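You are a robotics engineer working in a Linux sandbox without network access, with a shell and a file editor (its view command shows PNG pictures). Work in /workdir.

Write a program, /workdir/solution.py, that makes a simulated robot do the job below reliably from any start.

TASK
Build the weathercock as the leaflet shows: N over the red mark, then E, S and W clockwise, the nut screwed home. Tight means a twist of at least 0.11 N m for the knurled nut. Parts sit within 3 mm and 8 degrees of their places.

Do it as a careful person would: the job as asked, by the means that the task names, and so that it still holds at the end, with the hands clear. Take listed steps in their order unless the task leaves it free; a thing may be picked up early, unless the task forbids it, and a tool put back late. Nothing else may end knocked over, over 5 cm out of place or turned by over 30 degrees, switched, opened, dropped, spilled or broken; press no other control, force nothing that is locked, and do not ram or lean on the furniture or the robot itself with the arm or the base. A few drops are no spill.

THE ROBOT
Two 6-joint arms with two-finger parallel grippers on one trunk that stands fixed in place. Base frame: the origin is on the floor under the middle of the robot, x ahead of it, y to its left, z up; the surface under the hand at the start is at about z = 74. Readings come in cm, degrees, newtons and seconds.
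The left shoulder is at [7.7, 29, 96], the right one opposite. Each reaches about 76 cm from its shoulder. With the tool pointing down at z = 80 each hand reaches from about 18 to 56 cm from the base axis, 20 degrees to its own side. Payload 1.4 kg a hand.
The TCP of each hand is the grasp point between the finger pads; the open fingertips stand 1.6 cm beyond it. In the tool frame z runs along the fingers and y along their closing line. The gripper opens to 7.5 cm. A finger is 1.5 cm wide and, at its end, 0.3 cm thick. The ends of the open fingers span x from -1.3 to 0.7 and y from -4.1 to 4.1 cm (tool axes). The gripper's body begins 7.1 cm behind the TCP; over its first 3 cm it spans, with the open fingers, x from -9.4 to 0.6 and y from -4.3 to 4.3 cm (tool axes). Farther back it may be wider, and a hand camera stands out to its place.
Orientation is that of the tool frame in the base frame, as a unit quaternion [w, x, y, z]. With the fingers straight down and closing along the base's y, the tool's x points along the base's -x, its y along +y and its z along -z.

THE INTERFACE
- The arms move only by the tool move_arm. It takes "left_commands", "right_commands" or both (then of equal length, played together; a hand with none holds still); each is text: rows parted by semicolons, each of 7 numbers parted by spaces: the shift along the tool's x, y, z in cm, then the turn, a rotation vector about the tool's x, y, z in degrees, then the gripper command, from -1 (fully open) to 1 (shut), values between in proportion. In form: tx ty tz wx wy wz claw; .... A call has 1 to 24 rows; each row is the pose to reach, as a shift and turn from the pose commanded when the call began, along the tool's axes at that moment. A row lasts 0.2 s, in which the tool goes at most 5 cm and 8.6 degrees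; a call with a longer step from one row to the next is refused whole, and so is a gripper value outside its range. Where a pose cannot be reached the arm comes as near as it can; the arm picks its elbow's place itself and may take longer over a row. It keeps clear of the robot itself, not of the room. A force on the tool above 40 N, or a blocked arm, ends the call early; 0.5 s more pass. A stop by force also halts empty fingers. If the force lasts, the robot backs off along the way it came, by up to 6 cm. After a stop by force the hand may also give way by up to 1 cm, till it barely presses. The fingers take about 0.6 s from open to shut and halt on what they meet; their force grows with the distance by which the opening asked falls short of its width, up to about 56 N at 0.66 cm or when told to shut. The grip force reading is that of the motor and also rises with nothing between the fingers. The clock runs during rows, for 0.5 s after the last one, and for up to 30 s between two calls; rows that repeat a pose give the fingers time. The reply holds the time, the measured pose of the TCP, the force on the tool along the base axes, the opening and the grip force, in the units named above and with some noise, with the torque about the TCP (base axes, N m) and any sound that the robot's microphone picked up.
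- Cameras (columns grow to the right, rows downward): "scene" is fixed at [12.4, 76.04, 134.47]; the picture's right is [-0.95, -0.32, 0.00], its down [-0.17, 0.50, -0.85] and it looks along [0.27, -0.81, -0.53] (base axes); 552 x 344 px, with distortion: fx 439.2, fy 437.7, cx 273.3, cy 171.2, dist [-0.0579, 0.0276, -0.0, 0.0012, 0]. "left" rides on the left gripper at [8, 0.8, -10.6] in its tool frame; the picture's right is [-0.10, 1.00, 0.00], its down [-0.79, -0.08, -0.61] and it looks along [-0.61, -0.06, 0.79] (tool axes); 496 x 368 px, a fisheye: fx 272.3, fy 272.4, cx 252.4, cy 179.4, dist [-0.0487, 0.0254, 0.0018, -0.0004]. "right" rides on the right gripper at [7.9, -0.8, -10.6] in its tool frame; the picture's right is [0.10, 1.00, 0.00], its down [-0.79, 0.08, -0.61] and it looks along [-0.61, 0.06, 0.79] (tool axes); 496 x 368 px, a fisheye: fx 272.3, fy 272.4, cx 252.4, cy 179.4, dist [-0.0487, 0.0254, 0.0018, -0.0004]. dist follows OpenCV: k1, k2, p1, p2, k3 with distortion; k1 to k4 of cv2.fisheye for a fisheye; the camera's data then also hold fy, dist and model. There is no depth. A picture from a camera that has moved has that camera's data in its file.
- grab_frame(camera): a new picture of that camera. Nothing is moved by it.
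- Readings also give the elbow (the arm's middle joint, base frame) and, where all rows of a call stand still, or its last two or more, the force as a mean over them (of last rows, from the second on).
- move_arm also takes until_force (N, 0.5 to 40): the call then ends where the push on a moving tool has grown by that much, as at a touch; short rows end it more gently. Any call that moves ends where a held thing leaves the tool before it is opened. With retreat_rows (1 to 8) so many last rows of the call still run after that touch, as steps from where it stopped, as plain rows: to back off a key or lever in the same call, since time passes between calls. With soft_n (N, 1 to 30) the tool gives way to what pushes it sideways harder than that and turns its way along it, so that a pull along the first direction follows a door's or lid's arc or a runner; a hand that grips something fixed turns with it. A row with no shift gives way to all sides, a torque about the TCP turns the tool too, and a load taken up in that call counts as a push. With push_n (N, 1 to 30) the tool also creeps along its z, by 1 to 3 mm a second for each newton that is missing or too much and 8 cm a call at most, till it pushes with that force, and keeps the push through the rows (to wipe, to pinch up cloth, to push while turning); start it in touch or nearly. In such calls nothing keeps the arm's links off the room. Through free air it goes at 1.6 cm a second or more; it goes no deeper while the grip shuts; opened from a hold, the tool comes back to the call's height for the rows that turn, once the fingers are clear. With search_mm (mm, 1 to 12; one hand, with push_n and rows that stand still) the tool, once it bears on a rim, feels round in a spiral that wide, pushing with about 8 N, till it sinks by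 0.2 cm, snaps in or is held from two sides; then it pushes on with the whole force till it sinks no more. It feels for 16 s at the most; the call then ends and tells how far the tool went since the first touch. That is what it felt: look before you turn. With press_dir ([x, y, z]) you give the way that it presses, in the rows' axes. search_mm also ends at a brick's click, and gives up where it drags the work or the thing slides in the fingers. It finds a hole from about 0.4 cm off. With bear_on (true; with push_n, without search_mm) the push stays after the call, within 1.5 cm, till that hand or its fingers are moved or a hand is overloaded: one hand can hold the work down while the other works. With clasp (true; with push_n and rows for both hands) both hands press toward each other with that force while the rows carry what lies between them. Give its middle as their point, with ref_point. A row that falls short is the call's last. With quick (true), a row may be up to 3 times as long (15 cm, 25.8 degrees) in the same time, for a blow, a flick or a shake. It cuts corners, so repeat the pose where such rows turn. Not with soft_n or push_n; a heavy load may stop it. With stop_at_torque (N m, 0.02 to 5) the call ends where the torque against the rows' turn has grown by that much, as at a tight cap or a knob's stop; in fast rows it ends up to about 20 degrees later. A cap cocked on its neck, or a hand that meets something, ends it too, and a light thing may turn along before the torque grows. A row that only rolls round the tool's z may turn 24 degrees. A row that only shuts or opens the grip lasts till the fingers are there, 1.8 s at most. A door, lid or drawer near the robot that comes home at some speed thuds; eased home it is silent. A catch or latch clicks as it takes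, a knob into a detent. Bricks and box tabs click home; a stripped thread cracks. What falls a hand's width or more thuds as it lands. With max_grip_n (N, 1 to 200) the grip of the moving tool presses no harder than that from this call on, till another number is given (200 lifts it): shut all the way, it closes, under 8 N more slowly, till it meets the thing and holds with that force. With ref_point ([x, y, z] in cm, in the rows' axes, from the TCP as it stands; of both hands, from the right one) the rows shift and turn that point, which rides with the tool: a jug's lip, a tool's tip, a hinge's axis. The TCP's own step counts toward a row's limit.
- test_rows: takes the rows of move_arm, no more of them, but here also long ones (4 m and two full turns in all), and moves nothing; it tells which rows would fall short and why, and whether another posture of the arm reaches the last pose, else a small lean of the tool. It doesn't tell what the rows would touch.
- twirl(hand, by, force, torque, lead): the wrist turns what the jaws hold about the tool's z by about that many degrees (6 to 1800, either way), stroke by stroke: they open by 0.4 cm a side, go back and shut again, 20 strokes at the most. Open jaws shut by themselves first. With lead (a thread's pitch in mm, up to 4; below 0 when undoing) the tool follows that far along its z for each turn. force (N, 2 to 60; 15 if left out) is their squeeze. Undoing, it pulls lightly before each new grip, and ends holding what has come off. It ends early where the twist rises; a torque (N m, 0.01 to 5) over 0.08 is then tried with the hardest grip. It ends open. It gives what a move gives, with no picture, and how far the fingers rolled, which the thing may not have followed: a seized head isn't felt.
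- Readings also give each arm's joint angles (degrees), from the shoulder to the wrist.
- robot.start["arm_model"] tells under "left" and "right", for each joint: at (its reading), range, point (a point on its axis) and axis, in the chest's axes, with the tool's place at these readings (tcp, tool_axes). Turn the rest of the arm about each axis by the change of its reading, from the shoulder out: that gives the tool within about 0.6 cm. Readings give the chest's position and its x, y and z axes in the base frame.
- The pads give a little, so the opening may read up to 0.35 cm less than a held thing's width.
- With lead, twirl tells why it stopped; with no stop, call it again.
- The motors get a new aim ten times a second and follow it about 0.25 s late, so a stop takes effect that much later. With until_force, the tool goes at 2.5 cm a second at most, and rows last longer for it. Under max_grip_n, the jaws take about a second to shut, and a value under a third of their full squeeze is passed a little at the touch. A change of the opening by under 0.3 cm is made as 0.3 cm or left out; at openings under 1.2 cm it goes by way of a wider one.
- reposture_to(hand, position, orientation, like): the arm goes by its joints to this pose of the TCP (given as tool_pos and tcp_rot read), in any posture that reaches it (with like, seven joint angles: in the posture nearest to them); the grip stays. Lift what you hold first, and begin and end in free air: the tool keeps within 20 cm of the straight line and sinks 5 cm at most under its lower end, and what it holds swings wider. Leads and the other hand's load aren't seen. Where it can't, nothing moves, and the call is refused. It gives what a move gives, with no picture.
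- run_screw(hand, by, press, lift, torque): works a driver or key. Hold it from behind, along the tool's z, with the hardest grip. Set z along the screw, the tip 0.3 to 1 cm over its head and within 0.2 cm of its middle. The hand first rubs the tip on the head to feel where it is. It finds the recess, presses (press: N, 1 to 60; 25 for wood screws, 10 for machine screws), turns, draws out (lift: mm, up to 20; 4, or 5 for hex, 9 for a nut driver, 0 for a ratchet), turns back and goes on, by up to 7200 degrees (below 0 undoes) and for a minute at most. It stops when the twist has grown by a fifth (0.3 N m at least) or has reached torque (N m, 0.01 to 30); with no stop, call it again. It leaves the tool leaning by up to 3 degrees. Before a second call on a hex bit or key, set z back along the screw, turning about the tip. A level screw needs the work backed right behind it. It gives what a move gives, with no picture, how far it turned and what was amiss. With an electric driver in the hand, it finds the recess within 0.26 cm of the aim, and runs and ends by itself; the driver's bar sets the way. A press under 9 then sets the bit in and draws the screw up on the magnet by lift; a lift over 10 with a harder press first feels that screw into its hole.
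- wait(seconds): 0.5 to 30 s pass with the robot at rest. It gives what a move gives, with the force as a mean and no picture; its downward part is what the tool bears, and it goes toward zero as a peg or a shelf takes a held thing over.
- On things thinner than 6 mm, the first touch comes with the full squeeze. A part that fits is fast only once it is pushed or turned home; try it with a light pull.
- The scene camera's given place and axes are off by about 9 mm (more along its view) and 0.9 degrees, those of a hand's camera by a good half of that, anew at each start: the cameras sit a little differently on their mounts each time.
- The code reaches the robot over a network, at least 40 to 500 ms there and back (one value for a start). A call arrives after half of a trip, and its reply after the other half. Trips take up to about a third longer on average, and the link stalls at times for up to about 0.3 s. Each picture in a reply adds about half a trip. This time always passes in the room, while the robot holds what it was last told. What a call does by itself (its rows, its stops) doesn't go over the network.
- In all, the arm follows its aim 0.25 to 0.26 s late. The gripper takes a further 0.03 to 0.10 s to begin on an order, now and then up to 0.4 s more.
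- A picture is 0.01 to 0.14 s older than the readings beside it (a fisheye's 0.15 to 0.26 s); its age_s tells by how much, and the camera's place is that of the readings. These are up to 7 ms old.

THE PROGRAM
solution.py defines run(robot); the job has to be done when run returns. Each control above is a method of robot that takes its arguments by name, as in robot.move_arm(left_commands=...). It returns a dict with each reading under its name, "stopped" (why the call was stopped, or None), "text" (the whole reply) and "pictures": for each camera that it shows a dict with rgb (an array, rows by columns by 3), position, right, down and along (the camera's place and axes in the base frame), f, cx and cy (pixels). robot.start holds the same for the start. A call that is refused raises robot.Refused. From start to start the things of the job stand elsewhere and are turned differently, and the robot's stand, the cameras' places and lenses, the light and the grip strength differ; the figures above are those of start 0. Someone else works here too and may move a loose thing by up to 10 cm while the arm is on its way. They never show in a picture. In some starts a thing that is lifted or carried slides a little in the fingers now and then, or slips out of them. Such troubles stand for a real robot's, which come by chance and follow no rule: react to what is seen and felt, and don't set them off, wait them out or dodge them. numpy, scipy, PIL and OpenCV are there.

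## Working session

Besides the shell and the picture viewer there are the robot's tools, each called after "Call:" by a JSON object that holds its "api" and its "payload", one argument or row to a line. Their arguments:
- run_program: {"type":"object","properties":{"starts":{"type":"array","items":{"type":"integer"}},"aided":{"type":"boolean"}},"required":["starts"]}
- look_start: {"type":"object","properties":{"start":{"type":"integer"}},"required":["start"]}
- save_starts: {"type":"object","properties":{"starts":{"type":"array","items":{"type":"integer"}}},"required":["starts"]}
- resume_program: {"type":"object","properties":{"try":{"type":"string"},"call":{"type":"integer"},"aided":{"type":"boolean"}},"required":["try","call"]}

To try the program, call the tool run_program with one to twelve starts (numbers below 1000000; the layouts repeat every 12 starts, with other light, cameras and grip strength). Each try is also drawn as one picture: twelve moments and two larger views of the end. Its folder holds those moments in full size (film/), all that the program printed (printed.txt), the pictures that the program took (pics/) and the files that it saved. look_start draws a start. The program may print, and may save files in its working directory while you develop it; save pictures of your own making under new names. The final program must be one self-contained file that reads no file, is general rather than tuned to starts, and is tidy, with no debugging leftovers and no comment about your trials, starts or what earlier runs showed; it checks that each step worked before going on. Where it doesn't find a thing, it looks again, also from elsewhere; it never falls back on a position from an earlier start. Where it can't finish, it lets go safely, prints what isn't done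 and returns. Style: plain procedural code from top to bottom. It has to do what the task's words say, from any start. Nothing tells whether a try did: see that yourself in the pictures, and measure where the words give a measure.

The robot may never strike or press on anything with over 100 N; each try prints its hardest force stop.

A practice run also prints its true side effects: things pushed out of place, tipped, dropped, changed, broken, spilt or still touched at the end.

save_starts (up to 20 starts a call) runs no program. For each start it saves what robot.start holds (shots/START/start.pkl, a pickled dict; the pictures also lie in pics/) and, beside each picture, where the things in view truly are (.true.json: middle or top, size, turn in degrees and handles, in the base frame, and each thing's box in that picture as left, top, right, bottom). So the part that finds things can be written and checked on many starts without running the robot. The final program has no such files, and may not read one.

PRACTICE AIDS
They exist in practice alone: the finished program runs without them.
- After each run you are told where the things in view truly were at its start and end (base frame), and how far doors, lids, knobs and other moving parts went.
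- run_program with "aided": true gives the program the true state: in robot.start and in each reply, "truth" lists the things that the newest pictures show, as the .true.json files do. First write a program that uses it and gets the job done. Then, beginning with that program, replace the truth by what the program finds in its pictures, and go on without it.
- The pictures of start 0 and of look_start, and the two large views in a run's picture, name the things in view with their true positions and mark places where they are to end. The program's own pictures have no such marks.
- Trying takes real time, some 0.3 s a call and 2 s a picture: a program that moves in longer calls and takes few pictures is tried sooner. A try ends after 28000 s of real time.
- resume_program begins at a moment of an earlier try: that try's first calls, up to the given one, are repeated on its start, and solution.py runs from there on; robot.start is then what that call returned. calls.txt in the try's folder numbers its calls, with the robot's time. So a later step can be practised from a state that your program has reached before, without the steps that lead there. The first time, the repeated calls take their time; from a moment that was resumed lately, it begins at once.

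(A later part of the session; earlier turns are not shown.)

```bash
cd /workdir && sed -n 412,960p solution.py
```

```text
def look(hand):
    """A new view from the hand's camera."""
    rgb = link["robot"].grab_frame(camera=hand)["pictures"][hand]["rgb"]
    view = {"hand": hand, "rgb": rgb, "lens": arms[hand]["lens"], "table": arms[hand].get("table"), "stances": stances_now()}
    place_view(view)
    return view


# ---------------------------------------------------------------- shapes, each a set of convex pieces

def block(xs, ys, zs):
    return np.array(list(itertools.product(xs, ys, zs)), float)


def lathe(*profile, sides=24):
    """Corners of a body turned about z; the profile is pairs of radius and height."""
    angles = (np.arange(sides) + 0.5) * 2 * math.pi / sides
    return np.array([(r * math.cos(a), r * math.sin(a), z) for r, z in profile for a in angles])


def square(*profile):
    """Corners of a body with a square section; the profile is pairs of width and height."""
    return lathe(*[(width / math.sqrt(2), z) for width, z in profile], sides=4)


def plate(thickness, *outline):
    """Corners of an upright plate with an outline in x and z."""
    return np.array([(x, y, z) for x, z in outline for y in (-thickness / 2, thickness / 2)])


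def ball(radius, height):
    most = math.asin(height / 2 / radius)
    return lathe(*[(radius * math.cos(a), height / 2 + radius * math.sin(a)) for a in np.linspace(-most, most, 9)],
                 sides=20)


def strokes(*lines):
    """The plates of a letter at the end of a compass arm; its lines have square ends and bevelled corners."""
    plates = []
    for line in lines:
        points = np.array(line, float) + (6.7, 0.8)
        along = 0.27 * unit(np.diff(points, axis=0))
        points[[0, -1]] += -along[0], along[-1]
        across = np.vstack([along, along[-1]])[:, ::-1] * (1, -1)
        plates += [plate(0.42, a + own, a - own, b + own, b - own, b + following, b - following)
                   for a, b, own, following in zip(points, points[1:], across, across[1:])]
    return plates


def convex(corners):
    """The planes of a convex hull, and its edges with the normals of the faces that meet there."""
    hull = ConvexHull(corners)
    faces, edges = hull.equations, []
    for face, (triangle, neighbours) in enumerate(zip(hull.simplices, hull.neighbors)):
        for k, other in enumerate(neighbours):
            if other > face and faces[face, :3] @ faces[other, :3] < 0.9999:
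                edges.append(np.r_[corners[np.delete(triangle, k)], faces[[face, other], :3]])
    return faces[np.unique(faces.round(4), axis=0, return_index=True)[1]], np.array(edges)


def make_shape(**pieces):
    """A shape from lists of convex pieces, one list for each material."""
    corners = [piece for group in pieces.values() for piece in group]
    planes, edges = zip(*map(convex, corners))
    every = np.vstack(corners)
    middle = (every.min(0) + every.max(0)) / 2
    return {"pieces": corners, "corners": every, "middle": middle, "radius": length(every - middle).max(),
            "material": np.array([material for material, group in pieces.items() for _ in group]),
            "planes": np.vstack(planes), "first": np.cumsum([0] + [len(group) for group in planes[:-1]]),
            "edges": np.vstack(edges), "edge piece": np.repeat(np.arange(len(edges)), [len(group) for group in edges])}


def bore(width, *heights, sides=16):
    """The dark mouths of a hole along z."""
    radius = width / 2 * (math.sqrt(2) if sides == 4 else 1)
    return [lathe((radius, z - 0.02), (radius, z + 0.02), sides=sides) for z in heights]


def outside(shape, points):
    """About how far points, in the shape's frame, lie outside it."""
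    beyond = shape["planes"][:, :3] @ points.T + shape["planes"][:, 3:]
    return np.maximum.reduceat(beyond, shape["first"]).min(0)


def skin(shape):
    """Points spread over the shape's surface."""
    if "skin" not in shape:
        step, points = np.clip(shape["radius"] / 20, 0.3, 1.0), []
        for piece in shape["pieces"]:
            for a, b, c in piece[ConvexHull(piece).simplices]:
                count = math.ceil(1.5 * max(length(a - b), length(b - c), length(c - a)) / step)
                u, v = np.array(np.triu_indices(count + 1))[:, :, None] / count
                points.append(a * u + b * (v - u) + c * (1 - v))
        points = np.vstack(points)
        shape["skin"] = points[np.unique((points / step).round(), axis=0, return_index=True)[1]]
    return shape["skin"]


SOCKET_OUT = 3.08
LETTERS = {"N": [[(-1.1, -1.5), (-1.1, 1.5), (1.1, -1.5), (1.1, 1.5)]],
           "E": [[(1.1, 1.5), (-1.1, 1.5), (-1.1, -1.5), (1.1, -1.5)], [(-1.1, 0), (0.55, 0)]],
           "S": [[(1.1, 1.15), (0.66, 1.5), (-0.66, 1.5), (-1.1, 1.15), (-1.1, 0.45), (-0.66, 0), (0.66, 0),
                  (1.1, -0.45), (1.1, -1.15), (0.66, -1.5), (-0.66, -1.5), (-1.1, -1.15)]],
           "W": [[(-1.35, 1.5), (-0.67, -1.5), (0, 0.75), (0.67, -1.5), (1.35, 1.5)]]}
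SHAPES = {
    "foot": make_shape(
        black=[lathe((7.5, 0), (7.5, 1.1), sides=40), lathe((2.45, 1.1), (1.45, 2.4))],
        steel=[square((1.1, 2.4), (1.1, 9.4), (0.7, 10.0)), lathe((0.365, 9.9), (0.365, 17.3), sides=12),
               lathe((0.315, 17.3), (0.315, 19.2), (0.03, 19.6), sides=12)],
        red=[np.array([(x, y, z) for x, y in ((-7.2, 0), (-5.9, 1.15), (-5.9, -1.15)) for z in (0.7, 1.13)])]),
    "large ball": make_shape(copper=[ball(2.67, 4.6)], hole=bore(1.6, 0, 4.6)),
    "hub": make_shape(
        gold=[lathe((4.3, 0), (4.3, 1.6), sides=32), lathe((1.3, 1.6), (1.3, 3.0))],
        hole=bore(1.13, 0, 3.0, sides=4) + [carry(turn("z", a) @ shift(SOCKET_OUT), bore(0.98, 1.6, sides=4)[0])
                                           for a in (0, 90, 180, 270)]),
    "small ball": make_shape(copper=[ball(1.87, 3.2)], hole=bore(0.8, 0, 3.2)),
    "ring": make_shape(steel=[lathe((1.2, 0), (1.2, 0.78))], white=[lathe((1.2, 0.78), (1.2, 0.8))], hole=bore(0.8, 0, 0.8)),
    "arrow": make_shape(
        black=[lathe((1.2, 0), (1.2, 2.4))] + [block((s * 1.15, s * 7.4), (-0.275, 0.275), (0.925, 1.475)) for s in (-1, 1)],
        gold=[plate(0.4, (6.8, 0.08), (6.8, 2.32), (10.2, 1.2))]
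        + [plate(0.4, (-5.15, 1.2), (-6.2, z), (-10.2, z), (-9.2, 1.2)) for z in (0, 2.4)],
        hole=bore(0.8, 0, 2.4)),
    "nut": make_shape(gold=[lathe((1.4, 0), (1.4, 1.2))], hole=bore(0.8, 0, 1.2)),
    "cockerel": make_shape(
        copper=[lathe((1.56, 0), (1.56, 1.8), (0.58, 2.45))] + [plate(1.0, *part) for part in (
            [(-0.5, 2.4), (0.5, 2.4), (1.0, 3.7), (-1.0, 3.7)],
            [(-1.0, 3.65), (1.0, 3.6), (2.0, 4.05), (2.75, 4.7), (3.0, 5.5), (3.1, 6.8), (0.4, 6.85), (-1.2, 6.6), (-3.0, 4.9)],
            [(1.3, 6.8), (3.1, 6.8), (3.7, 7.6), (3.7, 8.8), (2.9, 9.4), (2.1, 8.5)],
            [(2.1, 8.5), (3.4, 9.0), (3.2, 10.0), (2.4, 10.25), (1.8, 9.7)],
            [(3.6, 8.4), (4.35, 8.6), (3.6, 8.85)],
            [(-1.0, 6.6), (-1.55, 7.9), (-2.4, 8.8), (-3.4, 9.0), (-4.4, 8.5), (-5.2, 7.4), (-5.65, 5.8), (-3.5, 4.2),
             (-2.9, 4.9)])],
        hole=bore(0.8, 0)),
    "rack": make_shape(wood=[block((-10, 10), (-3.3, 0.7), (0, 2.4)), block((-10, 10), (2.3, 3.3), (0, 2.9)),
                             block((-10, 10), (0.7, 2.3), (0, 0.6))]),
    "leaflet": make_shape(white=[plate(43, (0, 0.3), (18, 26.6), (18.3, 26.4), (0.4, 0))],
                          stand=[plate(30, (3, 0), (12, 13), (19, 0))]),
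    "unknown": make_shape(white=[block((17, 100), (-70, 70), (0, 11)), block((44, 100), (-25, 35), (0, 19.7)),
                                 plate(70, (69, 0), (88, 27), (100, 0))]),
}
for letter, lines in LETTERS.items():
    SHAPES[letter] = make_shape(
        black=[square((1.6, 0), (1.6, 1.6)), square((0.8, -1.6), (1.0, -1.4), (1.0, 0)),
               block((0.8, 5.55), (-0.275, 0.275), (0.525, 1.075))],
        gold=strokes(*lines))

FINGER = [block((-0.45, 0.62), (0, 0.22), [1.58]), block((-1.8, 0.6), (0, 0.45), [0]),
          block((-4.7, 0.55), (0.1, 1.5), [-3]),
          np.vstack([block([-9.3], (0.2, 2.3), [-5.2]), block((-9.3, 0.5), (0.2, 2.4), (-5.5, -6.9))])]
PALM = [block((-9.7, 0.9), (-4.6, 4.6), (-8.9, -5.9)), block((-9.7, -7), (-3.5, 3.5), (-11.3, -8.6)),
        lathe((3.4, -8.6), (3.4, -20), sides=8) - (4.4, 0, 0), block((-1.5, 8), (-1.2, 1.2), (-13.2, -11.6)),
        carry(shift(8.8, 0, -12.3) @ turn("y", -37.5), block((-1.5, 1.5), (-2.4, 2.4), (-1.5, 1.15)))]
PALM_SHAPE = make_shape(black=PALM)
LINKS = {1: make_shape(black=[lathe((4.2, -3), (4.2, 30), sides=8)]),
         2: make_shape(black=[block((-9.5, 3.5), (-3.5, 3.5), (-3.5, 6)), block((-9.5, -2.5), (-3.5, 3.5), (6, 27.5))]),
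         3: make_shape(black=[block((-9, 3.5), (-3.5, 3.5), (-2, 10.9))])}
TRUNK = make_shape(black=[block((-10, 17), (-46.5, 46.5), (81, 87.5)), lathe((5, 87), (5, 150), sides=8) - (5, 0, 0),
                          block((-12, 10), (-9, 9), (132, 155))])
grippers = {}


def finger_pieces(gap):
    return [(np.vstack(FINGER[k:k + 2]) + (0, gap / 2, 0)) * (1, s, 1) for k in range(3) for s in (-1, 1)]


def fingers_shape(gap):
    return make_shape(black=finger_pieces(gap)[:4])


def gripper(gap):
    """The gripper's shape in the tool's frame."""
    gap = round(max(0.0, gap) * 20) / 20
    if gap not in grippers:
        grippers[gap] = make_shape(black=PALM + finger_pieces(gap))
    return grippers[gap]


# ---------------------------------------------------------------- fitting shapes to pictures

JOINT_PLAY = np.array([0.1, 0.05, 0.05, 0.07, 0.07, 0.12])
things = {}


def thing_pose(thing, stances):
    """A thing's pose in the base frame. It is kept in the frame of the tool that holds it or the thing that it is on."""
    if thing["on"]:
        return thing_pose(things[thing["on"]], stances) @ thing["pose"]
    return stances[thing["hand"]]["frames"][6] @ thing["pose"] if thing["hand"] else thing["pose"]


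def place_of(thing):
    return thing_pose(thing, stances_now())


def bearers(thing):
    """The thing and those that it is built onto."""
    return [thing] + (bearers(things[thing["on"]]) if thing["on"] else [])


def robot_pieces(stances):
    pieces = []
    for stance in stances.values():
        pieces.append((gripper(stance["gap"]), stance["frames"][6]))
        pieces += [(shape, stance["frames"][k]) for k, shape in LINKS.items()]
    return pieces


def first_hits(scene, eye, points):
    """For the rays from the eye through points: where they first meet a shape (1 at the point), and its material."""
    nearest, material = np.full(len(points), np.inf), np.full(len(points), "", "U6")
    ways = unit(points - eye)
    for shape, pose in scene:
        middle = carry(pose, shape["middle"]) - eye
        near = np.flatnonzero(length(middle - np.maximum(ways @ middle, 0)[:, None] * ways) < shape["radius"])
        if len(near):
            normals = shape["planes"][:, :3] @ pose[:3, :3].T
            closing = normals @ (points[near] - eye).T + 1e-9
            meet = -(normals @ (eye - pose[:3, 3]) + shape["planes"][:, 3])[:, None] / closing
            enter = np.maximum.reduceat(np.where(closing < 0, meet, -np.inf), shape["first"])
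            leave = np.minimum.reduceat(np.where(closing > 0, meet, np.inf), shape["first"])
            enter[(enter > leave) | (enter < 0.02)] = np.inf
            closer = enter.min(0) < nearest[near]
            nearest[near[closer]] = enter.min(0)[closer]
            material[near[closer]] = shape["material"][enter.argmin(0)[closer]]
    return nearest, material


def in_picture(view, pixels, border=8):
    lens = view["lens"]
    inside = (pixels > border) & (pixels < np.subtract(lens["size"], border + 1))
    return inside.all(-1) & (length(pixels - lens["middle"]) < 1.0 * lens["focus"][0])


def outline(shape, pose, view, scene):
    """Points on the shape's visible outlines (in its frame), the outward ways in the picture, and the materials."""
    eye, edges = carry(inverse(pose), view["camera"][:3, 3]), shape["edges"]
    facing = np.einsum("nkd,nd->nk", edges[:, 2:], eye - edges[:, 0]) > 0
    chosen = np.flatnonzero(facing[:, 0] != facing[:, 1])
    spans = length(np.cross(unit(edges[chosen, 0] - eye), unit(edges[chosen, 1] - eye))) * view["lens"]["focus"][0]
    ends = np.cumsum(spans)
    at = np.arange(1.0, ends[-1], max(2.0, ends[-1] / 400))
    k = np.searchsorted(ends, at)
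    a, b, left, right = edges[chosen[k]].transpose(1, 0, 2)
    points = b + (a - b) * ((ends[k] - at) / spans[k])[:, None]
    depth, material = length(points - eye), shape["material"][shape["edge piece"][chosen[k]]]
    out = unit(np.cross(a - eye, b - eye))
    out *= (np.sign((out * (left + right)).sum(1)) * depth / view["lens"]["focus"][0])[:, None]
    pixels, ahead, aside = project(view, carry(pose, [points, points + 0.02 * unit(b - a), points + out]))
    ways = unit(ahead - pixels)[:, ::-1] * (1, -1)
    ways *= np.sign((ways * (aside - pixels)).sum(1))[:, None]
    reach, met = first_hits(scene, view["camera"][:3, 3], carry(pose, np.vstack([points - 0.5 * out, points + 1.5 * out])))
    (inner, outer), (inner_met, outer_met) = reach.reshape(2, -1), met.reshape(2, -1)
    good = in_picture(view, pixels) & (inner_met == material) & (abs(inner - 1) * depth < 1.0)
    good &= (outer_met != material) & ((1 - outer) * depth < 0.6)
    return points[good], ways[good], material[good]


CONTRAST = {"black": (-0.8, -1.6, -0.8), "hole": (-1.6, -0.8, 0), "gold": (0.8, 1.6, -2.4), "copper": (3.2, -1.8, -1.4),
            "red": (3, -2, -1), "white": (2.4, 1.2, 0), "wood": (3, 0, -3), "steel": (0, 0, 0), "stand": (0, 0, 0)}


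def find_edges(view, pixels, ways, material, search):
    """The three likeliest edges across each point of an outline: how far out they lie, and how well they suit."""
    offsets = np.arange(-search - 2, search + 2.1, 0.5)
    lines = pixels[:, None] + offsets[:, None] * ways[:, None]
    along = 0.7 * ways[:, None, ::-1] * (1, -1)
    colour = sum(np.split(sample(view["rgb"], np.vstack([lines - along, lines, lines + along])), 3)) / 3
    slope = length(colour[:, 2:] - colour[:, :-2])
    before, here, after = slope[:, 2:-4], slope[:, 3:-3], slope[:, 4:-2]
    tint = np.log(colour + 12)
    step = tint[:, 1:-7] - tint[:, 7:-1]
    suits = np.einsum("nkc,nc->nk", step, np.array([CONTRAST[name] for name in material]))
    suits = np.where((material == "steel")[:, None], 2 * length(step), suits)
    suits = np.clip(suits, 0, 1) * here / (here + 0.25 * here.max(1, keepdims=True) + 3) * 1.3
    suits *= (here > before) & (here >= after)
    places = offsets[4:-4] + 0.25 * (before - after) / np.minimum(before + after - 2 * here, -1e-6)
    best = np.argsort(-suits, 1)[:, :3]
    suits = np.take_along_axis(suits, best, 1)
    return np.take_along_axis(places, best, 1) * (suits > 0), suits


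def scene_of(view, others):
    """All shapes, with their poses, that may hide something in a view."""
    return robot_pieces(view["stances"]) + [(thing["shape"], thing_pose(thing, view["stances"])) for thing in others]


def trace(view, thing, scene, search):
    """The thing's outline in a view with the edges found near it, or None if none of it shows.

    The ring's shiny top is white on the table, but in the hand it may be bright or dark, like any steel.
    """
    pose = thing_pose(thing, view["stances"])
    if carry(inverse(view["camera"]) @ pose, thing["shape"]["middle"])[2] < 0:
        return None
    points, ways, material = outline(thing["shape"], pose, view, scene)
    if len(points) < 4:
        return None
    if thing["hand"]:
        material[material == "white"] = "steel"
    pixels = project(view, carry(pose, points))
    places, suits = find_edges(view, pixels, ways, material, search)
    return {"view": view, "thing": thing, "points": points, "ways": ways, "material": material,
            "edges": places + (pixels * ways).sum(1)[:, None], "suits": suits}


def trace_misses(found):
    """How far the found edges lie from the outline, and how the outline moves with a shift of its points."""
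    view, ways = found["view"], found["ways"]
    points = carry(thing_pose(found["thing"], view["stances"]), found["points"])
    across = (project(view, points + np.vstack([np.zeros(3), 0.001 * np.eye(3)])[:, None]) * ways).sum(2)
    return found["edges"] - across[0][:, None], points, (across[1:] - across[0]).T / 0.001


def support(traces):
    """The share of outline points that lie on a suiting edge."""
    if not traces:
        return 0.0
    return np.concatenate([(np.exp(-0.5 * (trace_misses(found)[0] / 0.9) ** 2) * np.minimum(1, 2 * found["suits"])).max(1)
                           for found in traces]).mean()


def fit(fitted, views, others=(), searches=(8, 4, 3), play=True):
    """Moves things, within their spreads, till their outlines lie on the edges in the views.

    A thing's spread holds the shifts and turns that it may make, as columns, in its own frame about its "pivot".
    What is built onto it goes along. With play, the arms' joints may give a little in each view too.
    Each thing is told its "support" and how many outline points "showed".
    """
    stances = list({id(stance): stance for view in views for stance in view["stances"].values()}.values()) * play
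    column = {id(item): 6 * k for k, item in enumerate(fitted + stances)}
    state = np.concatenate([np.zeros(6 * len(fitted))] + [stance["play"] / JOINT_PLAY for stance in stances])
    starts = [thing["pose"] @ shift(*thing["pivot"]) for thing in fitted]
    every = fitted + [thing for thing in others if id(thing) not in column]
    movers = {id(thing): [bearer for bearer in bearers(thing) if id(bearer) in column] for thing in every}
    for search in searches:
        scenes = [scene_of(view, every) for view in views]
        traces = [found for view, scene in zip(views, scenes) for thing in every
                  if movers[id(thing)] and (found := trace(view, thing, scene, search))]
        for scale in np.geomspace(max(0.8, search / 2), 0.8 if search == searches[-1] else max(0.8, search / 5), 5):
            normal, pull = np.eye(len(state)), -state
            for found in traces:
                view, thing = found["view"], found["thing"]
                misses, points, slopes = trace_misses(found)
                shares = found["suits"] * np.exp(-0.5 * (misses / scale) ** 2)
                weight = shares.sum(1) / (shares.sum(1) + 0.15)
                miss = (shares * misses).sum(1) / (shares.sum(1) + 1e-9)
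                moves = np.zeros((len(points), len(state)))
                for mover in movers[id(thing)]:
                    pose = thing_pose(mover, view["stances"])
                    turns = np.radians(np.cross(points - carry(pose, mover["pivot"]), slopes))
                    moves[:, column[id(mover)]:][:, :6] = np.c_[slopes @ pose[:3, :3], turns @ pose[:3, :3]] @ mover["spread"]
                for hand, sign in ((view["hand"], -1), (thing["hand"], 1)):
                    if hand and play:
                        stance = view["stances"][hand]
                        joints = np.c_[slopes, np.radians(np.cross(points, slopes))] @ jacobian(hand, stance["frames"], 0)
                        moves[:, column[id(stance)]:][:, :6] += sign * joints * JOINT_PLAY
                weight /= (1.2 * scale) ** 2 * (1 + len(points) / 150)
                normal += moves.T * weight @ moves
                pull = pull + moves.T @ (weight * miss)
            state = state + np.linalg.solve(normal, pull)
            for thing, start, values in zip(fitted, starts, state.reshape(-1, 6)):
                thing["pose"] = start @ twist(thing["spread"] @ values) @ shift(*-thing["pivot"])
            for stance, values in zip(stances, state.reshape(-1, 6)[len(fitted):]):
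                stance["play"] = values * JOINT_PLAY
            for view in views * play:
                place_view(view)
    for thing in fitted:
        own = [found for found in traces if any(mover is thing for mover in movers[id(found["thing"])])]
        thing.update(support=support(own), showed=sum(len(found["points"]) for found in own))
    return traces


def new_thing(name, pose, hand=None):
    return {"name": name, "shape": SHAPES[name], "pose": pose, "hand": hand, "on": None,
            "pivot": SHAPES[name]["middle"], "spread": np.zeros((6, 6))}


def loosen(thing, shifts, turns, axes=np.eye(4)):
    """Sets how far a fit may shift and turn the thing, along axes in the frame that it is kept in."""
    ways = (inverse(thing["pose"]) @ axes)[:3, :3]
    thing["spread"] = np.kron(np.eye(2), ways) * np.r_[np.ones(3) * shifts, np.ones(3) * turns]
    return thing


# ---------------------------------------------------------------- keeping clear

PARKED = np.array([-35.0, -15, 110, 60, 90, 0])
FOLDED = np.array([-15.0, 130, 20])
SWEEP = np.radians([65, 70, 52, 28, 22, 14])
MARGIN = 2.5
chance = np.random.default_rng(1)


def held_by(hand):
    return next((thing for thing in things.values() if thing["hand"] == hand), None)


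def padded(shape):
    """A shape that stands for one with a centimetre more all round."""
    return {**shape, "planes": shape["planes"] - (0, 0, 0, 1), "skin": skin(shape), "radius": shape["radius"] + 1}


def bulk_of(thing):
    """The shape to keep clear of; the cockerel tips easily, so it is given more room."""
    return padded(thing["shape"]) if thing["name"] == "cockerel" else thing["shape"]


def bulk_of_arm(hand):
    """The shapes, with their poses, of an arm that stands still."""
    return [(padded(shape), pose) for shape, pose in robot_pieces({hand: arms[hand]["stance"]})]


def obstacles_for(hand):
    """The shapes, with their poses, that an arm has to keep clear of."""
    return ([(bulk_of(thing), place_of(thing)) for thing in things.values() if thing["hand"] != hand]
            + [(TRUNK, np.eye(4))] + bulk_of_arm(OTHER[hand]))


def load_of(hand):
    """The shape that a hand holds, with its pose in the tool's frame, or None."""
    held = held_by(hand)
    return held and (held["shape"], held["pose"])


def separation(movers, obstacles, enough=8.0):
    """The least distance between two lists of shapes with their poses, as far as it is less than enough."""
    middles = np.array([carry(pose, shape["middle"]) for shape, pose in obstacles])
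    radii = np.array([shape["radius"] for shape, _ in obstacles])
    for mover in movers:
        apart = length(middles - carry(mover[1], mover[0]["middle"])) - radii - mover[0]["radius"]
        for k in np.flatnonzero(apart < enough):
            (small, small_pose), (large, large_pose) = sorted([mover, obstacles[k]], key=lambda item: item[0]["radius"])
            pose = inverse(large_pose) @ small_pose
            if outside(large, carry(pose, small["middle"][None]))[0] < enough + small["radius"]:
                enough = min(enough, outside(large, carry(pose, skin(small))).min())
    return enough


def height_of(shape, pose):
    """How far a shape's lowest corner is above the table."""
    return (shape["corners"] @ pose[2, :3]).min() + pose[2, 3] - TABLE


def clearance(hand, q, obstacles, gap=None, load=None, floor=True):
    """How far the arm at readings q, with its load (shape and pose in the tool's frame), is from touching."""
    frames = arms[hand]["stand"] @ chain(hand, q + arms[hand]["offset"])
    movers = [(gripper(arms[hand]["gap"] if gap is None else gap), frames[6])]
    movers += [(load[0], frames[6] @ load[1])] if load else []
    least = separation(movers, [(LINKS[1], frames[1])], min(height_of(*mover) for mover in movers) if floor else 8.0)
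    return separation(movers + [(LINKS[k], frames[k]) for k in (2, 3)], obstacles, min(least, 8.0))


def find_path(hand, goal, margin):
    """Corners of a clear way through the joints to the goal, or None. Near its ends it may pass closer to things."""
    start, obstacles, load = arms[hand]["q"], obstacles_for(hand), load_of(hand)
    ends = [(q, clearance(hand, q, obstacles, load=load) - 0.2) for q in (start, goal)]

    def free(a, b, enough=None):
        span, done = abs(b - a) @ SWEEP, 0.0
        while done < span:
            q = a + (b - a) * done / span
            needed = min(room + 0.08 * abs(q - end) @ SWEEP for end, room in ends) if enough is None else enough
            spare = clearance(hand, q, obstacles, load=load) - min(margin, needed)
            if spare < 0:
                return False
            done += 1.5 * spare + 1.5
        return True

    def straightened(path):
        corners = [0]
        while corners[-1] < len(path) - 1:
            first = corners[-1]
            corners.append(next(k for k in range(len(path) - 1, first, -1) if k == first + 1 or free(path[first], path[k])))
        return [path[k] for k in corners]

    if free(start, goal):
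        return [start, goal]
    trees = [[[start]], [[goal]]]
    for (tree, (end, room)), height in itertools.product(zip(trees, ends), (4, 9, 15)):
        q = readings_for(hand, shift(0, 0, height) @ true_chain(hand, end)[6])
        if joint_room(hand, q) > 2 and free(q, tree[-1][-1], room):
            tree.append(tree[-1] + [q])
    for out, back in itertools.product(*trees):
        if free(out[-1], back[-1]):
            return straightened(out + back[::-1])
    for attempt in range(1500):
        own, other = trees[attempt % 2], trees[1 - attempt % 2]
        wish = start + (goal - start) * chance.random()
        wish[1:4] += (FOLDED - wish[1:4]) * max(0.0, chance.uniform(-0.5, 1))
        wish += chance.normal(size=6) * (8 + attempt / 15)
        branch = min(own, key=lambda path: abs(path[-1] - wish) @ SWEEP)
        q = branch[-1] + (wish - branch[-1]) * min(1, chance.uniform(8, 32) / (abs(wish - branch[-1]) @ SWEEP))
        if joint_room(hand, q) > 2 and free(q, branch[-1]):
            own.append(branch + [q])
            meeting = min(other, key=lambda path: abs(path[-1] - q) @ SWEEP)
            if free(q, meeting[-1]):
                return straightened((own[-1] + meeting[::-1])[::1 - 2 * (attempt % 2)])
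    return None


def run_along(hand, corners):
    """Runs along a way through the joints, slowly at its corners and near things."""
    take_stance(hand, np.zeros(6))
    obstacles, path = obstacles_for(hand), [corners[0]]
    for a, b in zip(corners, corners[1:]):
        span, done = max(1.2 * abs(b - a).max(), abs(b - a) @ SWEEP), 0.0
        while done < span:
            room = max(0.0, clearance(hand, path[-1], obstacles, load=load_of(hand)))
            done = min(span, done + min(8.0, 0.8 + 1.5 * room, 0.8 + 0.7 * done, 0.5 + 0.45 * (span - done)))
            path.append(a + (b - a) * done / span)
    follow(hand, path)
    learn_bias(hand, 0.6)


def travel(hand, goal):
    """Takes the arm to the joint readings by a clear way, sending the other arm off first if it is in the way."""
    hindered = clearance(hand, goal, bulk_of_arm(OTHER[hand]), floor=False) < MARGIN
    corners = None if hindered else find_path(hand, goal, MARGIN)
    if corners is None and goal is not PARKED:
        park(OTHER[hand])
    corners = corners or find_path(hand, goal, MARGIN) or find_path(hand, goal, MARGIN / 2)
    if corners is None:
        raise Failed("no clear way for the %s arm" % hand)
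    run_along(hand, corners)


def approach(hand, pose, opening):
    """Takes the empty hand to a pose, where it is to have that opening; on the way it is as narrow as it can be."""
    if opening < arms[hand]["opening"]:
        grip(hand, opening)
    travel(hand, readings_for(hand, pose))
    if opening > arms[hand]["opening"]:
        grip(hand, opening)


def park(hand):
    if abs(arms[hand]["q"] - PARKED).max() > 3:
        travel(hand, PARKED)


# ---------------------------------------------------------------- calibration

MAP_CORNER, MAP_STEP, MAP_SIZE = np.array([12.0, -70.0]), 0.125, (1120, 656)
ARM_SPREAD = np.r_[[3.0] * 6, 0.01, 0.02, 0.04, 0.2, 0.3, 0.2, 0.01, 0.01, 0.01, 0.07, 0.07, 0.05, [0.35] * 3, [0.8] * 3]
STAND_SPREAD = np.array([0.001, 0.001, 1.0, 1.0, 1.0, 0.001])
SURVEY = [(29, -14, 116, 48, 100, 7), (67, -11, 144, -10, 142, 108), (1, 46, 41, 73, 94, 100), (3, 3, 140, -11, 30, 111),
          (-70, 4, 125, 76, 40, 57), (23, 44, 40, 75, 88, 4), (43, 42, 47, 60, 91, 12), (55, -6, 146, -10, 148, -84),
```

```bash
cd /workdir && cp solution.py final_v1.py && md5sum solution.py
```

```text
5786bffdd657b43eec241f64629d92cf  solution.py
```

Call:
{"api": "run_program", "payload": {
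  "starts": [1002,1003,1004,1005,1006,1007,1008,1009,1010,1011],
  "aided": false
}}

```text
start 1002: the program ran to its end; ended at 2560 s after 1119 calls; force stops 0; side effects: none; picture: runs/035_start1002/film.png
truly, at the start (base frame, cm): large copper ball middle [30.5, 38.9, 76.3], turned -57.0 degrees; compass hub middle [50.3, 26.8, 75.5], turned -154.0 degrees; north arm middle [58.5, 46.1, 74.6], turned -177.0 degrees; east arm middle [63.9, 29.1, 74.6], turned -109.0 degrees; south arm middle [34.8, 12.1, 74.6], turned -111.0 degrees; west arm middle [32.8, 26.6, 74.6], turned 128.0 degrees; small copper ball middle [55.2, -5.9, 75.6], turned 27.0 degrees; bearing ring middle [66.0, 9.4, 74.4], turned 74.0 degrees; wind arrow middle [27.8, -14.5, 75.2], turned 101.0 degrees; copper cockerel middle [47.5, -19.3, 79.1], turned 68.0 degrees; knurled nut middle [45.5, -1.7, 74.6], turned -153.0 degrees; weathercock foot middle [54.0, 11.0, 83.8], turned -90.0 degrees
truly, at the end (base frame, cm): large copper ball middle [53.9, 11.0, 78.7], turned -89.0 degrees; compass hub middle [53.9, 11.0, 82.5], turned -180.0 degrees; north arm middle [47.2, 11.0, 83.0], turned -180.0 degrees; east arm middle [53.9, 17.8, 83.0], turned 90.0 degrees; south arm middle [60.8, 11.0, 83.0], turned 0.0 degrees; west arm middle [54.0, 4.1, 83.1], turned -90.0 degrees; small copper ball middle [53.9, 11.0, 85.6], turned 1.0 degrees; bearing ring middle [53.9, 11.0, 87.6], turned 96.0 degrees; wind arrow middle [53.9, 10.9, 89.2], turned 107.0 degrees; copper cockerel middle [53.8, 11.5, 96.9], turned -72.0 degrees; knurled nut middle [53.9, 11.0, 91.2], turned -132.0 degrees
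Trouble: the left arm did not get there (stopped in row 7 (left hand): the held thing left the tool; the commanded pose is now the measured one).
Trouble: the left arm did not get there (stopped in row 5 (left hand): the held thing left the tool; the commanded pose is now the measured one).
The nut is home; it held a twist of 0.29 N m.
The weathercock is built.

start 1003: the program ran to its end; ended at 2836 s after 1098 calls; force stops 0; side effects: none; picture: runs/035_start1003/film.png
truly, at the start (base frame, cm): large copper ball middle [46.0, 16.6, 76.3], turned -11.0 degrees; compass hub middle [35.1, -4.5, 75.5], turned 60.0 degrees; north arm middle [65.8, 33.9, 74.6], turned 69.0 degrees; east arm middle [31.5, 28.8, 74.6], turned -51.0 degrees; south arm middle [36.1, 10.0, 74.6], turned 124.0 degrees; west arm middle [56.1, 17.5, 74.6], turned 46.0 degrees; small copper ball middle [45.0, -32.5, 75.6], turned 42.0 degrees; bearing ring middle [46.3, -25.7, 74.4], turned 45.0 degrees; wind arrow middle [38.1, -16.1, 75.2], turned 2.0 degrees; copper cockerel middle [66.6, -18.9, 79.1], turned 100.0 degrees; knurled nut middle [53.3, -34.0, 74.6], turned -119.0 degrees
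truly, at the end (base frame, cm): large copper ball middle [53.6, 1.0, 78.7], turned -21.0 degrees; compass hub middle [53.6, 0.9, 82.5], turned 177.0 degrees; north arm middle [46.9, 1.3, 83.0], turned 177.0 degrees; east arm middle [54.0, 7.7, 83.0], turned 87.0 degrees; south arm middle [60.4, 0.5, 83.0], turned -3.0 degrees; west arm middle [53.2, -6.0, 83.1], turned -93.0 degrees; small copper ball middle [53.6, 1.0, 85.6], turned 115.0 degrees; bearing ring middle [53.7, 1.0, 87.6], turned 119.0 degrees; wind arrow middle [53.6, 0.9, 89.2], turned -73.0 degrees; copper cockerel middle [53.4, 1.5, 96.9], turned -68.0 degrees; knurled nut middle [53.6, 1.0, 91.2], turned -114.0 degrees
Trouble: the left arm did not get there (stopped in row 7 (left hand): the held thing left the tool; the commanded pose is now the measured one).
Trouble: the left arm did not get there (stopped in row 7 (left hand): the held thing left the tool; the commanded pose is now the measured one).
The nut is home; it held a twist of 0.36 N m.
The weathercock is built.

start 1004: the program ran to its end; ended at 1945 s after 899 calls; force stops 0; side effects: none; picture: runs/035_start1004/film.png
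truly, at the start (base frame, cm): large copper ball middle [45.9, 24.7, 76.3], turned -114.0 degrees; compass hub middle [56.7, 20.4, 75.5], turned -30.0 degrees; north arm middle [35.4, 19.4, 74.6], turned -138.0 degrees; east arm middle [66.4, 21.5, 74.6], turned 91.0 degrees; south arm middle [39.2, 40.9, 74.6], turned -34.0 degrees; west arm middle [42.4, 9.3, 74.6], turned -179.0 degrees; small copper ball middle [45.8, -30.3, 75.6], turned -20.0 degrees; bearing ring middle [45.9, -17.2, 74.4], turned 144.0 degrees; wind arrow middle [27.3, -25.6, 75.2], turned -44.0 degrees; copper cockerel middle [70.8, -28.6, 79.1], turned -125.0 degrees; knurled nut middle [60.1, -13.0, 74.6], turned 95.0 degrees; weathercock foot middle [54.0, 1.0, 83.8], turned -90.0 degrees
truly, at the end (base frame, cm): large copper ball middle [53.9, 1.0, 78.7], turned 78.0 degrees; compass hub middle [54.0, 1.0, 82.5], turned -89.0 degrees; north arm middle [47.2, 0.9, 83.0], turned -179.0 degrees; east arm middle [53.9, 7.8, 83.0], turned 91.0 degrees; south arm middle [60.8, 1.1, 83.0], turned 1.0 degrees; west arm middle [54.1, -5.9, 83.1], turned -89.0 degrees; small copper ball middle [54.0, 1.0, 85.6], turned -27.0 degrees; bearing ring middle [53.9, 1.0, 87.6], turned 112.0 degrees; wind arrow middle [53.9, 1.0, 89.2], turned -72.0 degrees; copper cockerel middle [53.8, 1.6, 96.9], turned -72.0 degrees; knurled nut middle [54.0, 1.0, 91.2], turned 97.0 degrees
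The nut is home; it held a twist of 0.25 N m.
The weathercock is built.

start 1005: the program ran to its end; ended at 2354 s after 995 calls; force stops 0; side effects: none; picture: runs/035_start1005/film.png
truly, at the start (base frame, cm): large copper ball middle [37.5, 12.6, 76.3], turned 127.0 degrees; compass hub middle [66.4, 31.8, 75.5], turned 6.0 degrees; north arm middle [37.3, 45.2, 74.6], turned -3.0 degrees; east arm middle [70.8, 52.6, 74.6], turned -40.0 degrees; south arm middle [35.9, 26.8, 74.6], turned -105.0 degrees; west arm middle [52.9, 26.3, 74.6], turned 145.0 degrees; small copper ball middle [45.1, -25.6, 75.6], turned -161.0 degrees; bearing ring middle [55.3, -9.5, 74.4], turned -80.0 degrees; wind arrow middle [48.6, -1.7, 75.2], turned 12.0 degrees; copper cockerel middle [34.5, -22.9, 79.1], turned -26.0 degrees; knurled nut middle [65.7, 0.7, 74.6], turned 85.0 degrees
truly, at the end (base frame, cm): large copper ball middle [54.0, 11.0, 78.7], turned 80.0 degrees; compass hub middle [53.8, 11.0, 82.5], turned 1.0 degrees; north arm middle [47.1, 10.9, 83.0], turned -179.0 degrees; east arm middle [53.8, 17.8, 83.0], turned 91.0 degrees; south arm middle [60.7, 11.1, 83.0], turned 1.0 degrees; west arm middle [54.0, 4.1, 83.1], turned -89.0 degrees; small copper ball middle [53.9, 11.0, 85.6], turned -169.0 degrees; bearing ring middle [53.9, 11.0, 87.6], turned -55.0 degrees; wind arrow middle [53.9, 11.0, 89.2], turned -75.0 degrees; copper cockerel middle [53.7, 11.5, 96.9], turned -73.0 degrees; knurled nut middle [53.9, 11.0, 91.2], turned 95.0 degrees
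Trouble: the large ball is not where it was.
The nut is home; it held a twist of 0.23 N m.
The weathercock is built.

start 1006: the program ran to its end; ended at 1946 s after 880 calls; force stops 0; side effects: none; picture: runs/035_start1006/film.png
truly, at the start (base frame, cm): large copper ball middle [25.7, 21.1, 76.3], turned 50.0 degrees; compass hub middle [51.3, 17.3, 75.5], turned 147.0 degrees; north arm middle [47.8, 40.7, 74.6], turned -14.0 degrees; east arm middle [41.0, 24.5, 75.8], turned 86.0 degrees; south arm middle [67.4, 36.9, 74.6], turned 116.0 degrees; west arm middle [34.6, 25.1, 74.6], turned -146.0 degrees; small copper ball middle [68.8, -12.2, 75.6], turned -83.0 degrees; bearing ring middle [35.4, -6.5, 74.4], turned 166.0 degrees; wind arrow middle [34.5, -38.9, 75.2], turned -178.0 degrees; copper cockerel middle [48.1, -25.3, 79.1], turned 2.0 degrees; knurled nut middle [52.5, -19.0, 74.6], turned -13.0 degrees; weathercock foot middle [54.0, 1.0, 83.8], turned -90.0 degrees
truly, at the end (base frame, cm): large copper ball middle [53.9, 1.0, 78.7], turned -179.0 degrees; compass hub middle [54.0, 1.0, 82.5], turned 91.0 degrees; north arm middle [47.2, 1.0, 83.0], turned -179.0 degrees; east arm middle [53.9, 7.8, 83.0], turned 91.0 degrees; south arm middle [60.8, 1.1, 83.0], turned 1.0 degrees; west arm middle [54.1, -5.9, 83.1], turned -89.0 degrees; small copper ball middle [53.9, 1.0, 85.6], turned -59.0 degrees; bearing ring middle [54.0, 1.0, 87.6], turned 102.0 degrees; wind arrow middle [54.0, 1.1, 89.2], turned -69.0 degrees; copper cockerel middle [53.7, 1.6, 96.9], turned -69.0 degrees; knurled nut middle [54.0, 1.0, 91.2], turned 31.0 degrees
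The nut is home; it held a twist of 0.25 N m.
The weathercock is built.

start 1007: the program ran to its end; ended at 1820 s after 839 calls; force stops 0; side effects: none; picture: runs/035_start1007/film.png
truly, at the start (base frame, cm): large copper ball middle [47.4, 25.3, 76.3], turned -47.0 degrees; compass hub middle [57.6, 26.2, 75.5], turned 173.0 degrees; north arm middle [63.0, 39.2, 74.6], turned 61.0 degrees; east arm middle [47.8, 50.3, 75.8], turned 65.0 degrees; south arm middle [38.9, 35.1, 74.6], turned -37.0 degrees; west arm middle [33.5, 10.4, 74.6], turned -90.0 degrees; small copper ball middle [38.5, -3.0, 75.6], turned -31.0 degrees; bearing ring middle [67.6, -19.3, 74.4], turned -133.0 degrees; wind arrow middle [47.1, -10.9, 75.2], turned -79.0 degrees; copper cockerel middle [60.4, -5.5, 79.1], turned -114.0 degrees; knurled nut middle [37.9, -29.2, 74.6], turned -120.0 degrees; weathercock foot middle [54.0, 11.0, 83.8], turned -90.0 degrees
truly, at the end (base frame, cm): large copper ball middle [53.9, 11.0, 78.7], turned 173.0 degrees; compass hub middle [53.9, 11.0, 82.5], turned 179.0 degrees; north arm middle [47.2, 11.1, 83.0], turned 179.0 degrees; east arm middle [54.0, 17.8, 83.0], turned 89.0 degrees; south arm middle [60.8, 10.9, 83.0], turned -1.0 degrees; west arm middle [53.9, 4.1, 83.1], turned -91.0 degrees; small copper ball middle [53.9, 11.0, 85.6], turned 16.0 degrees; bearing ring middle [54.0, 11.0, 87.6], turned -111.0 degrees; wind arrow middle [54.0, 11.0, 89.2], turned -72.0 degrees; copper cockerel middle [53.7, 11.5, 96.9], turned -71.0 degrees; knurled nut middle [53.9, 11.0, 91.2], turned -89.0 degrees
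The nut is home; it held a twist of 0.24 N m.
The weathercock is built.

start 1008: the program ran to its end; ended at 2210 s after 973 calls; force stops 0; side effects: none; picture: runs/035_start1008/film.png
truly, at the start (base frame, cm): large copper ball middle [54.5, 34.2, 76.3], turned -177.0 degrees; compass hub middle [29.0, -3.4, 75.5], turned -35.0 degrees; north arm middle [60.9, 13.8, 74.6], turned 27.0 degrees; east arm middle [44.9, 14.4, 74.6], turned -1.0 degrees; south arm middle [34.9, 16.6, 74.6], turned -29.0 degrees; west arm middle [43.0, -3.2, 74.6], turned -67.0 degrees; small copper ball middle [47.5, -29.6, 75.6], turned 73.0 degrees; bearing ring middle [55.6, -23.0, 74.4], turned -138.0 degrees; wind arrow middle [27.9, -21.9, 75.2], turned 45.0 degrees; copper cockerel middle [64.9, -26.6, 79.1], turned -64.0 degrees; knurled nut middle [59.1, -15.2, 74.6], turned -43.0 degrees; weathercock foot middle [54.0, -4.0, 83.8], turned -90.0 degrees
truly, at the end (base frame, cm): large copper ball middle [53.9, -4.1, 78.7], turned 78.0 degrees; compass hub middle [54.0, -4.1, 82.5], turned 89.0 degrees; north arm middle [47.2, -4.0, 83.0], turned 179.0 degrees; east arm middle [54.1, 2.7, 83.0], turned 89.0 degrees; south arm middle [60.8, -4.2, 83.0], turned -1.0 degrees; west arm middle [53.9, -11.0, 83.1], turned -91.0 degrees; small copper ball middle [54.0, -4.1, 85.6], turned 140.0 degrees; bearing ring middle [53.9, -4.1, 87.6], turned -81.0 degrees; wind arrow middle [53.9, -4.1, 89.2], turned -72.0 degrees; copper cockerel middle [54.3, -4.6, 96.9], turned 135.0 degrees; knurled nut middle [53.9, -4.1, 91.2], turned -86.0 degrees
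The nut is home; it held a twist of 0.22 N m.
Trouble: the right arm did not get there (stopped in row 17 (right hand): the held thing left the tool; the commanded pose is now the measured one).
The weathercock is built.

start 1009: the program ran to its end; ended at 2159 s after 934 calls; force stops 0; side effects: none; picture: runs/035_start1009/film.png
truly, at the start (base frame, cm): large copper ball middle [33.4, 11.6, 76.3], turned 89.0 degrees; compass hub middle [55.3, 16.6, 75.5], turned -95.0 degrees; north arm middle [37.7, 23.0, 74.6], turned 87.0 degrees; east arm middle [64.0, 27.4, 74.6], turned -94.0 degrees; south arm middle [68.9, 37.8, 74.6], turned -120.0 degrees; west arm middle [57.7, 47.1, 74.6], turned -67.0 degrees; small copper ball middle [33.6, 1.7, 75.6], turned 136.0 degrees; bearing ring middle [44.6, -37.9, 74.4], turned 1.0 degrees; wind arrow middle [30.6, -18.8, 75.2], turned -57.0 degrees; copper cockerel middle [60.2, -30.6, 79.1], turned 125.0 degrees; knurled nut middle [41.8, -8.1, 74.6], turned 168.0 degrees; weathercock foot middle [54.0, 1.0, 83.8], turned -90.0 degrees
truly, at the end (base frame, cm): large copper ball middle [54.0, 0.9, 78.7], turned 39.0 degrees; compass hub middle [54.0, 0.9, 82.5], turned 178.0 degrees; north arm middle [47.2, 1.2, 83.0], turned 178.0 degrees; east arm middle [54.3, 7.7, 83.0], turned 88.0 degrees; south arm middle [60.8, 0.7, 83.0], turned -2.0 degrees; west arm middle [53.8, -6.0, 83.1], turned -92.0 degrees; small copper ball middle [54.0, 1.0, 85.6], turned 77.0 degrees; bearing ring middle [54.0, 0.9, 87.6], turned 97.0 degrees; wind arrow middle [54.0, 1.0, 89.2], turned -70.0 degrees; copper cockerel middle [53.8, 1.5, 96.9], turned -73.0 degrees; knurled nut middle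 [54.0, 1.0, 91.2], turned -178.0 degrees
The nut is home; it held a twist of 0.29 N m.
The weathercock is built.

start 1010: the program ran to its end; ended at 2833 s after 1211 calls; force stops 0; side effects: none; picture: runs/035_start1010/film.png
truly, at the start (base frame, cm): large copper ball middle [38.5, 17.9, 76.3], turned -5.0 degrees; compass hub middle [50.5, 45.9, 75.5], turned 4.0 degrees; north arm middle [31.4, 24.7, 74.6], turned -6.0 degrees; east arm middle [64.3, 29.5, 74.6], turned 99.0 degrees; south arm middle [55.8, 18.5, 74.6], turned 159.0 degrees; west arm middle [39.1, 1.8, 74.6], turned 146.0 degrees; small copper ball middle [52.8, -27.5, 75.6], turned -2.0 degrees; bearing ring middle [50.5, -19.4, 74.4], turned 98.0 degrees; wind arrow middle [51.4, -41.5, 75.2], turned 17.0 degrees; copper cockerel middle [34.9, -22.8, 79.1], turned -160.0 degrees; knurled nut middle [60.4, -16.8, 74.6], turned -79.0 degrees
truly, at the end (base frame, cm): large copper ball middle [53.8, 1.0, 78.7], turned -4.0 degrees; compass hub middle [53.8, 0.9, 82.5], turned -89.0 degrees; north arm middle [47.0, 0.8, 83.0], turned -179.0 degrees; east arm middle [53.7, 7.7, 83.0], turned 91.0 degrees; south arm middle [60.7, 1.0, 83.0], turned 1.0 degrees; west arm middle [53.9, -6.0, 83.1], turned -89.0 degrees; small copper ball middle [53.8, 0.9, 85.6], turned 4.0 degrees; bearing ring middle [53.8, 1.0, 87.6], turned 141.0 degrees; wind arrow middle [53.8, 1.0, 89.2], turned -70.0 degrees; copper cockerel middle [53.6, 1.5, 96.9], turned -68.0 degrees; knurled nut middle [53.8, 1.0, 91.2], turned -67.0 degrees
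Trouble: the left arm did not get there (stopped in row 7 (left hand): the held thing left the tool; the commanded pose is now the measured one).
Trouble: the left arm did not get there (stopped in row 7 (left hand): the held thing left the tool; the commanded pose is now the measured one).
Trouble: the nut is not where it was.
The nut is home; it held a twist of 0.26 N m.
The weathercock is built.

start 1011: the program ran to its end; ended at 2161 s after 993 calls; force stops 0; side effects: none; picture: runs/035_start1011/film.png
truly, at the start (base frame, cm): large copper ball middle [43.3, 18.2, 76.3], turned 172.0 degrees; compass hub middle [56.5, 22.2, 75.5], turned 148.0 degrees; north arm middle [70.4, 10.9, 74.6], turned 42.0 degrees; east arm middle [34.5, 33.9, 74.6], turned 129.0 degrees; south arm middle [64.3, 35.7, 74.6], turned 106.0 degrees; west arm middle [33.0, 10.2, 74.6], turned -12.0 degrees; small copper ball middle [33.0, -10.5, 75.6], turned 78.0 degrees; bearing ring middle [43.0, -40.8, 74.4], turned -53.0 degrees; wind arrow middle [47.2, -20.5, 75.2], turned 50.0 degrees; copper cockerel middle [63.1, -15.0, 79.1], turned -156.0 degrees; knurled nut middle [38.1, -1.5, 74.6], turned -34.0 degrees; weathercock foot middle [54.0, 1.0, 83.8], turned -90.0 degrees
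truly, at the end (base frame, cm): large copper ball middle [53.8, 1.1, 78.7], turned 141.0 degrees; compass hub middle [53.8, 1.0, 82.5], turned 90.0 degrees; north arm middle [47.0, 1.0, 83.0], turned -180.0 degrees; east arm middle [53.7, 7.8, 83.0], turned 90.0 degrees; south arm middle [60.6, 1.0, 83.0], turned 0.0 degrees; west arm middle [53.8, -5.9, 83.1], turned -90.0 degrees; small copper ball middle [53.8, 1.0, 85.6], turned 136.0 degrees; bearing ring middle [53.8, 1.0, 87.6], turned -45.0 degrees; wind arrow middle [53.8, 1.1, 89.2], turned -72.0 degrees; copper cockerel middle [53.6, 1.6, 96.9], turned -71.0 degrees; knurled nut middle [53.8, 1.0, 91.2], turned 5.0 degrees
Trouble: the right arm did not get there (stopped in row 15 (right hand): the held thing left the tool; the commanded pose is now the measured one).
The nut is home; it held a twist of 0.32 N m.
The weathercock is built.
```

```bash
cd /workdir && md5sum solution.py final_v1.py && ls runs/035_start1002
```

```text
5786bffdd657b43eec241f64629d92cf  solution.py
5786bffdd657b43eec241f64629d92cf  final_v1.py
calls.txt
film
film.png
pics
printed.txt
solution.py
```

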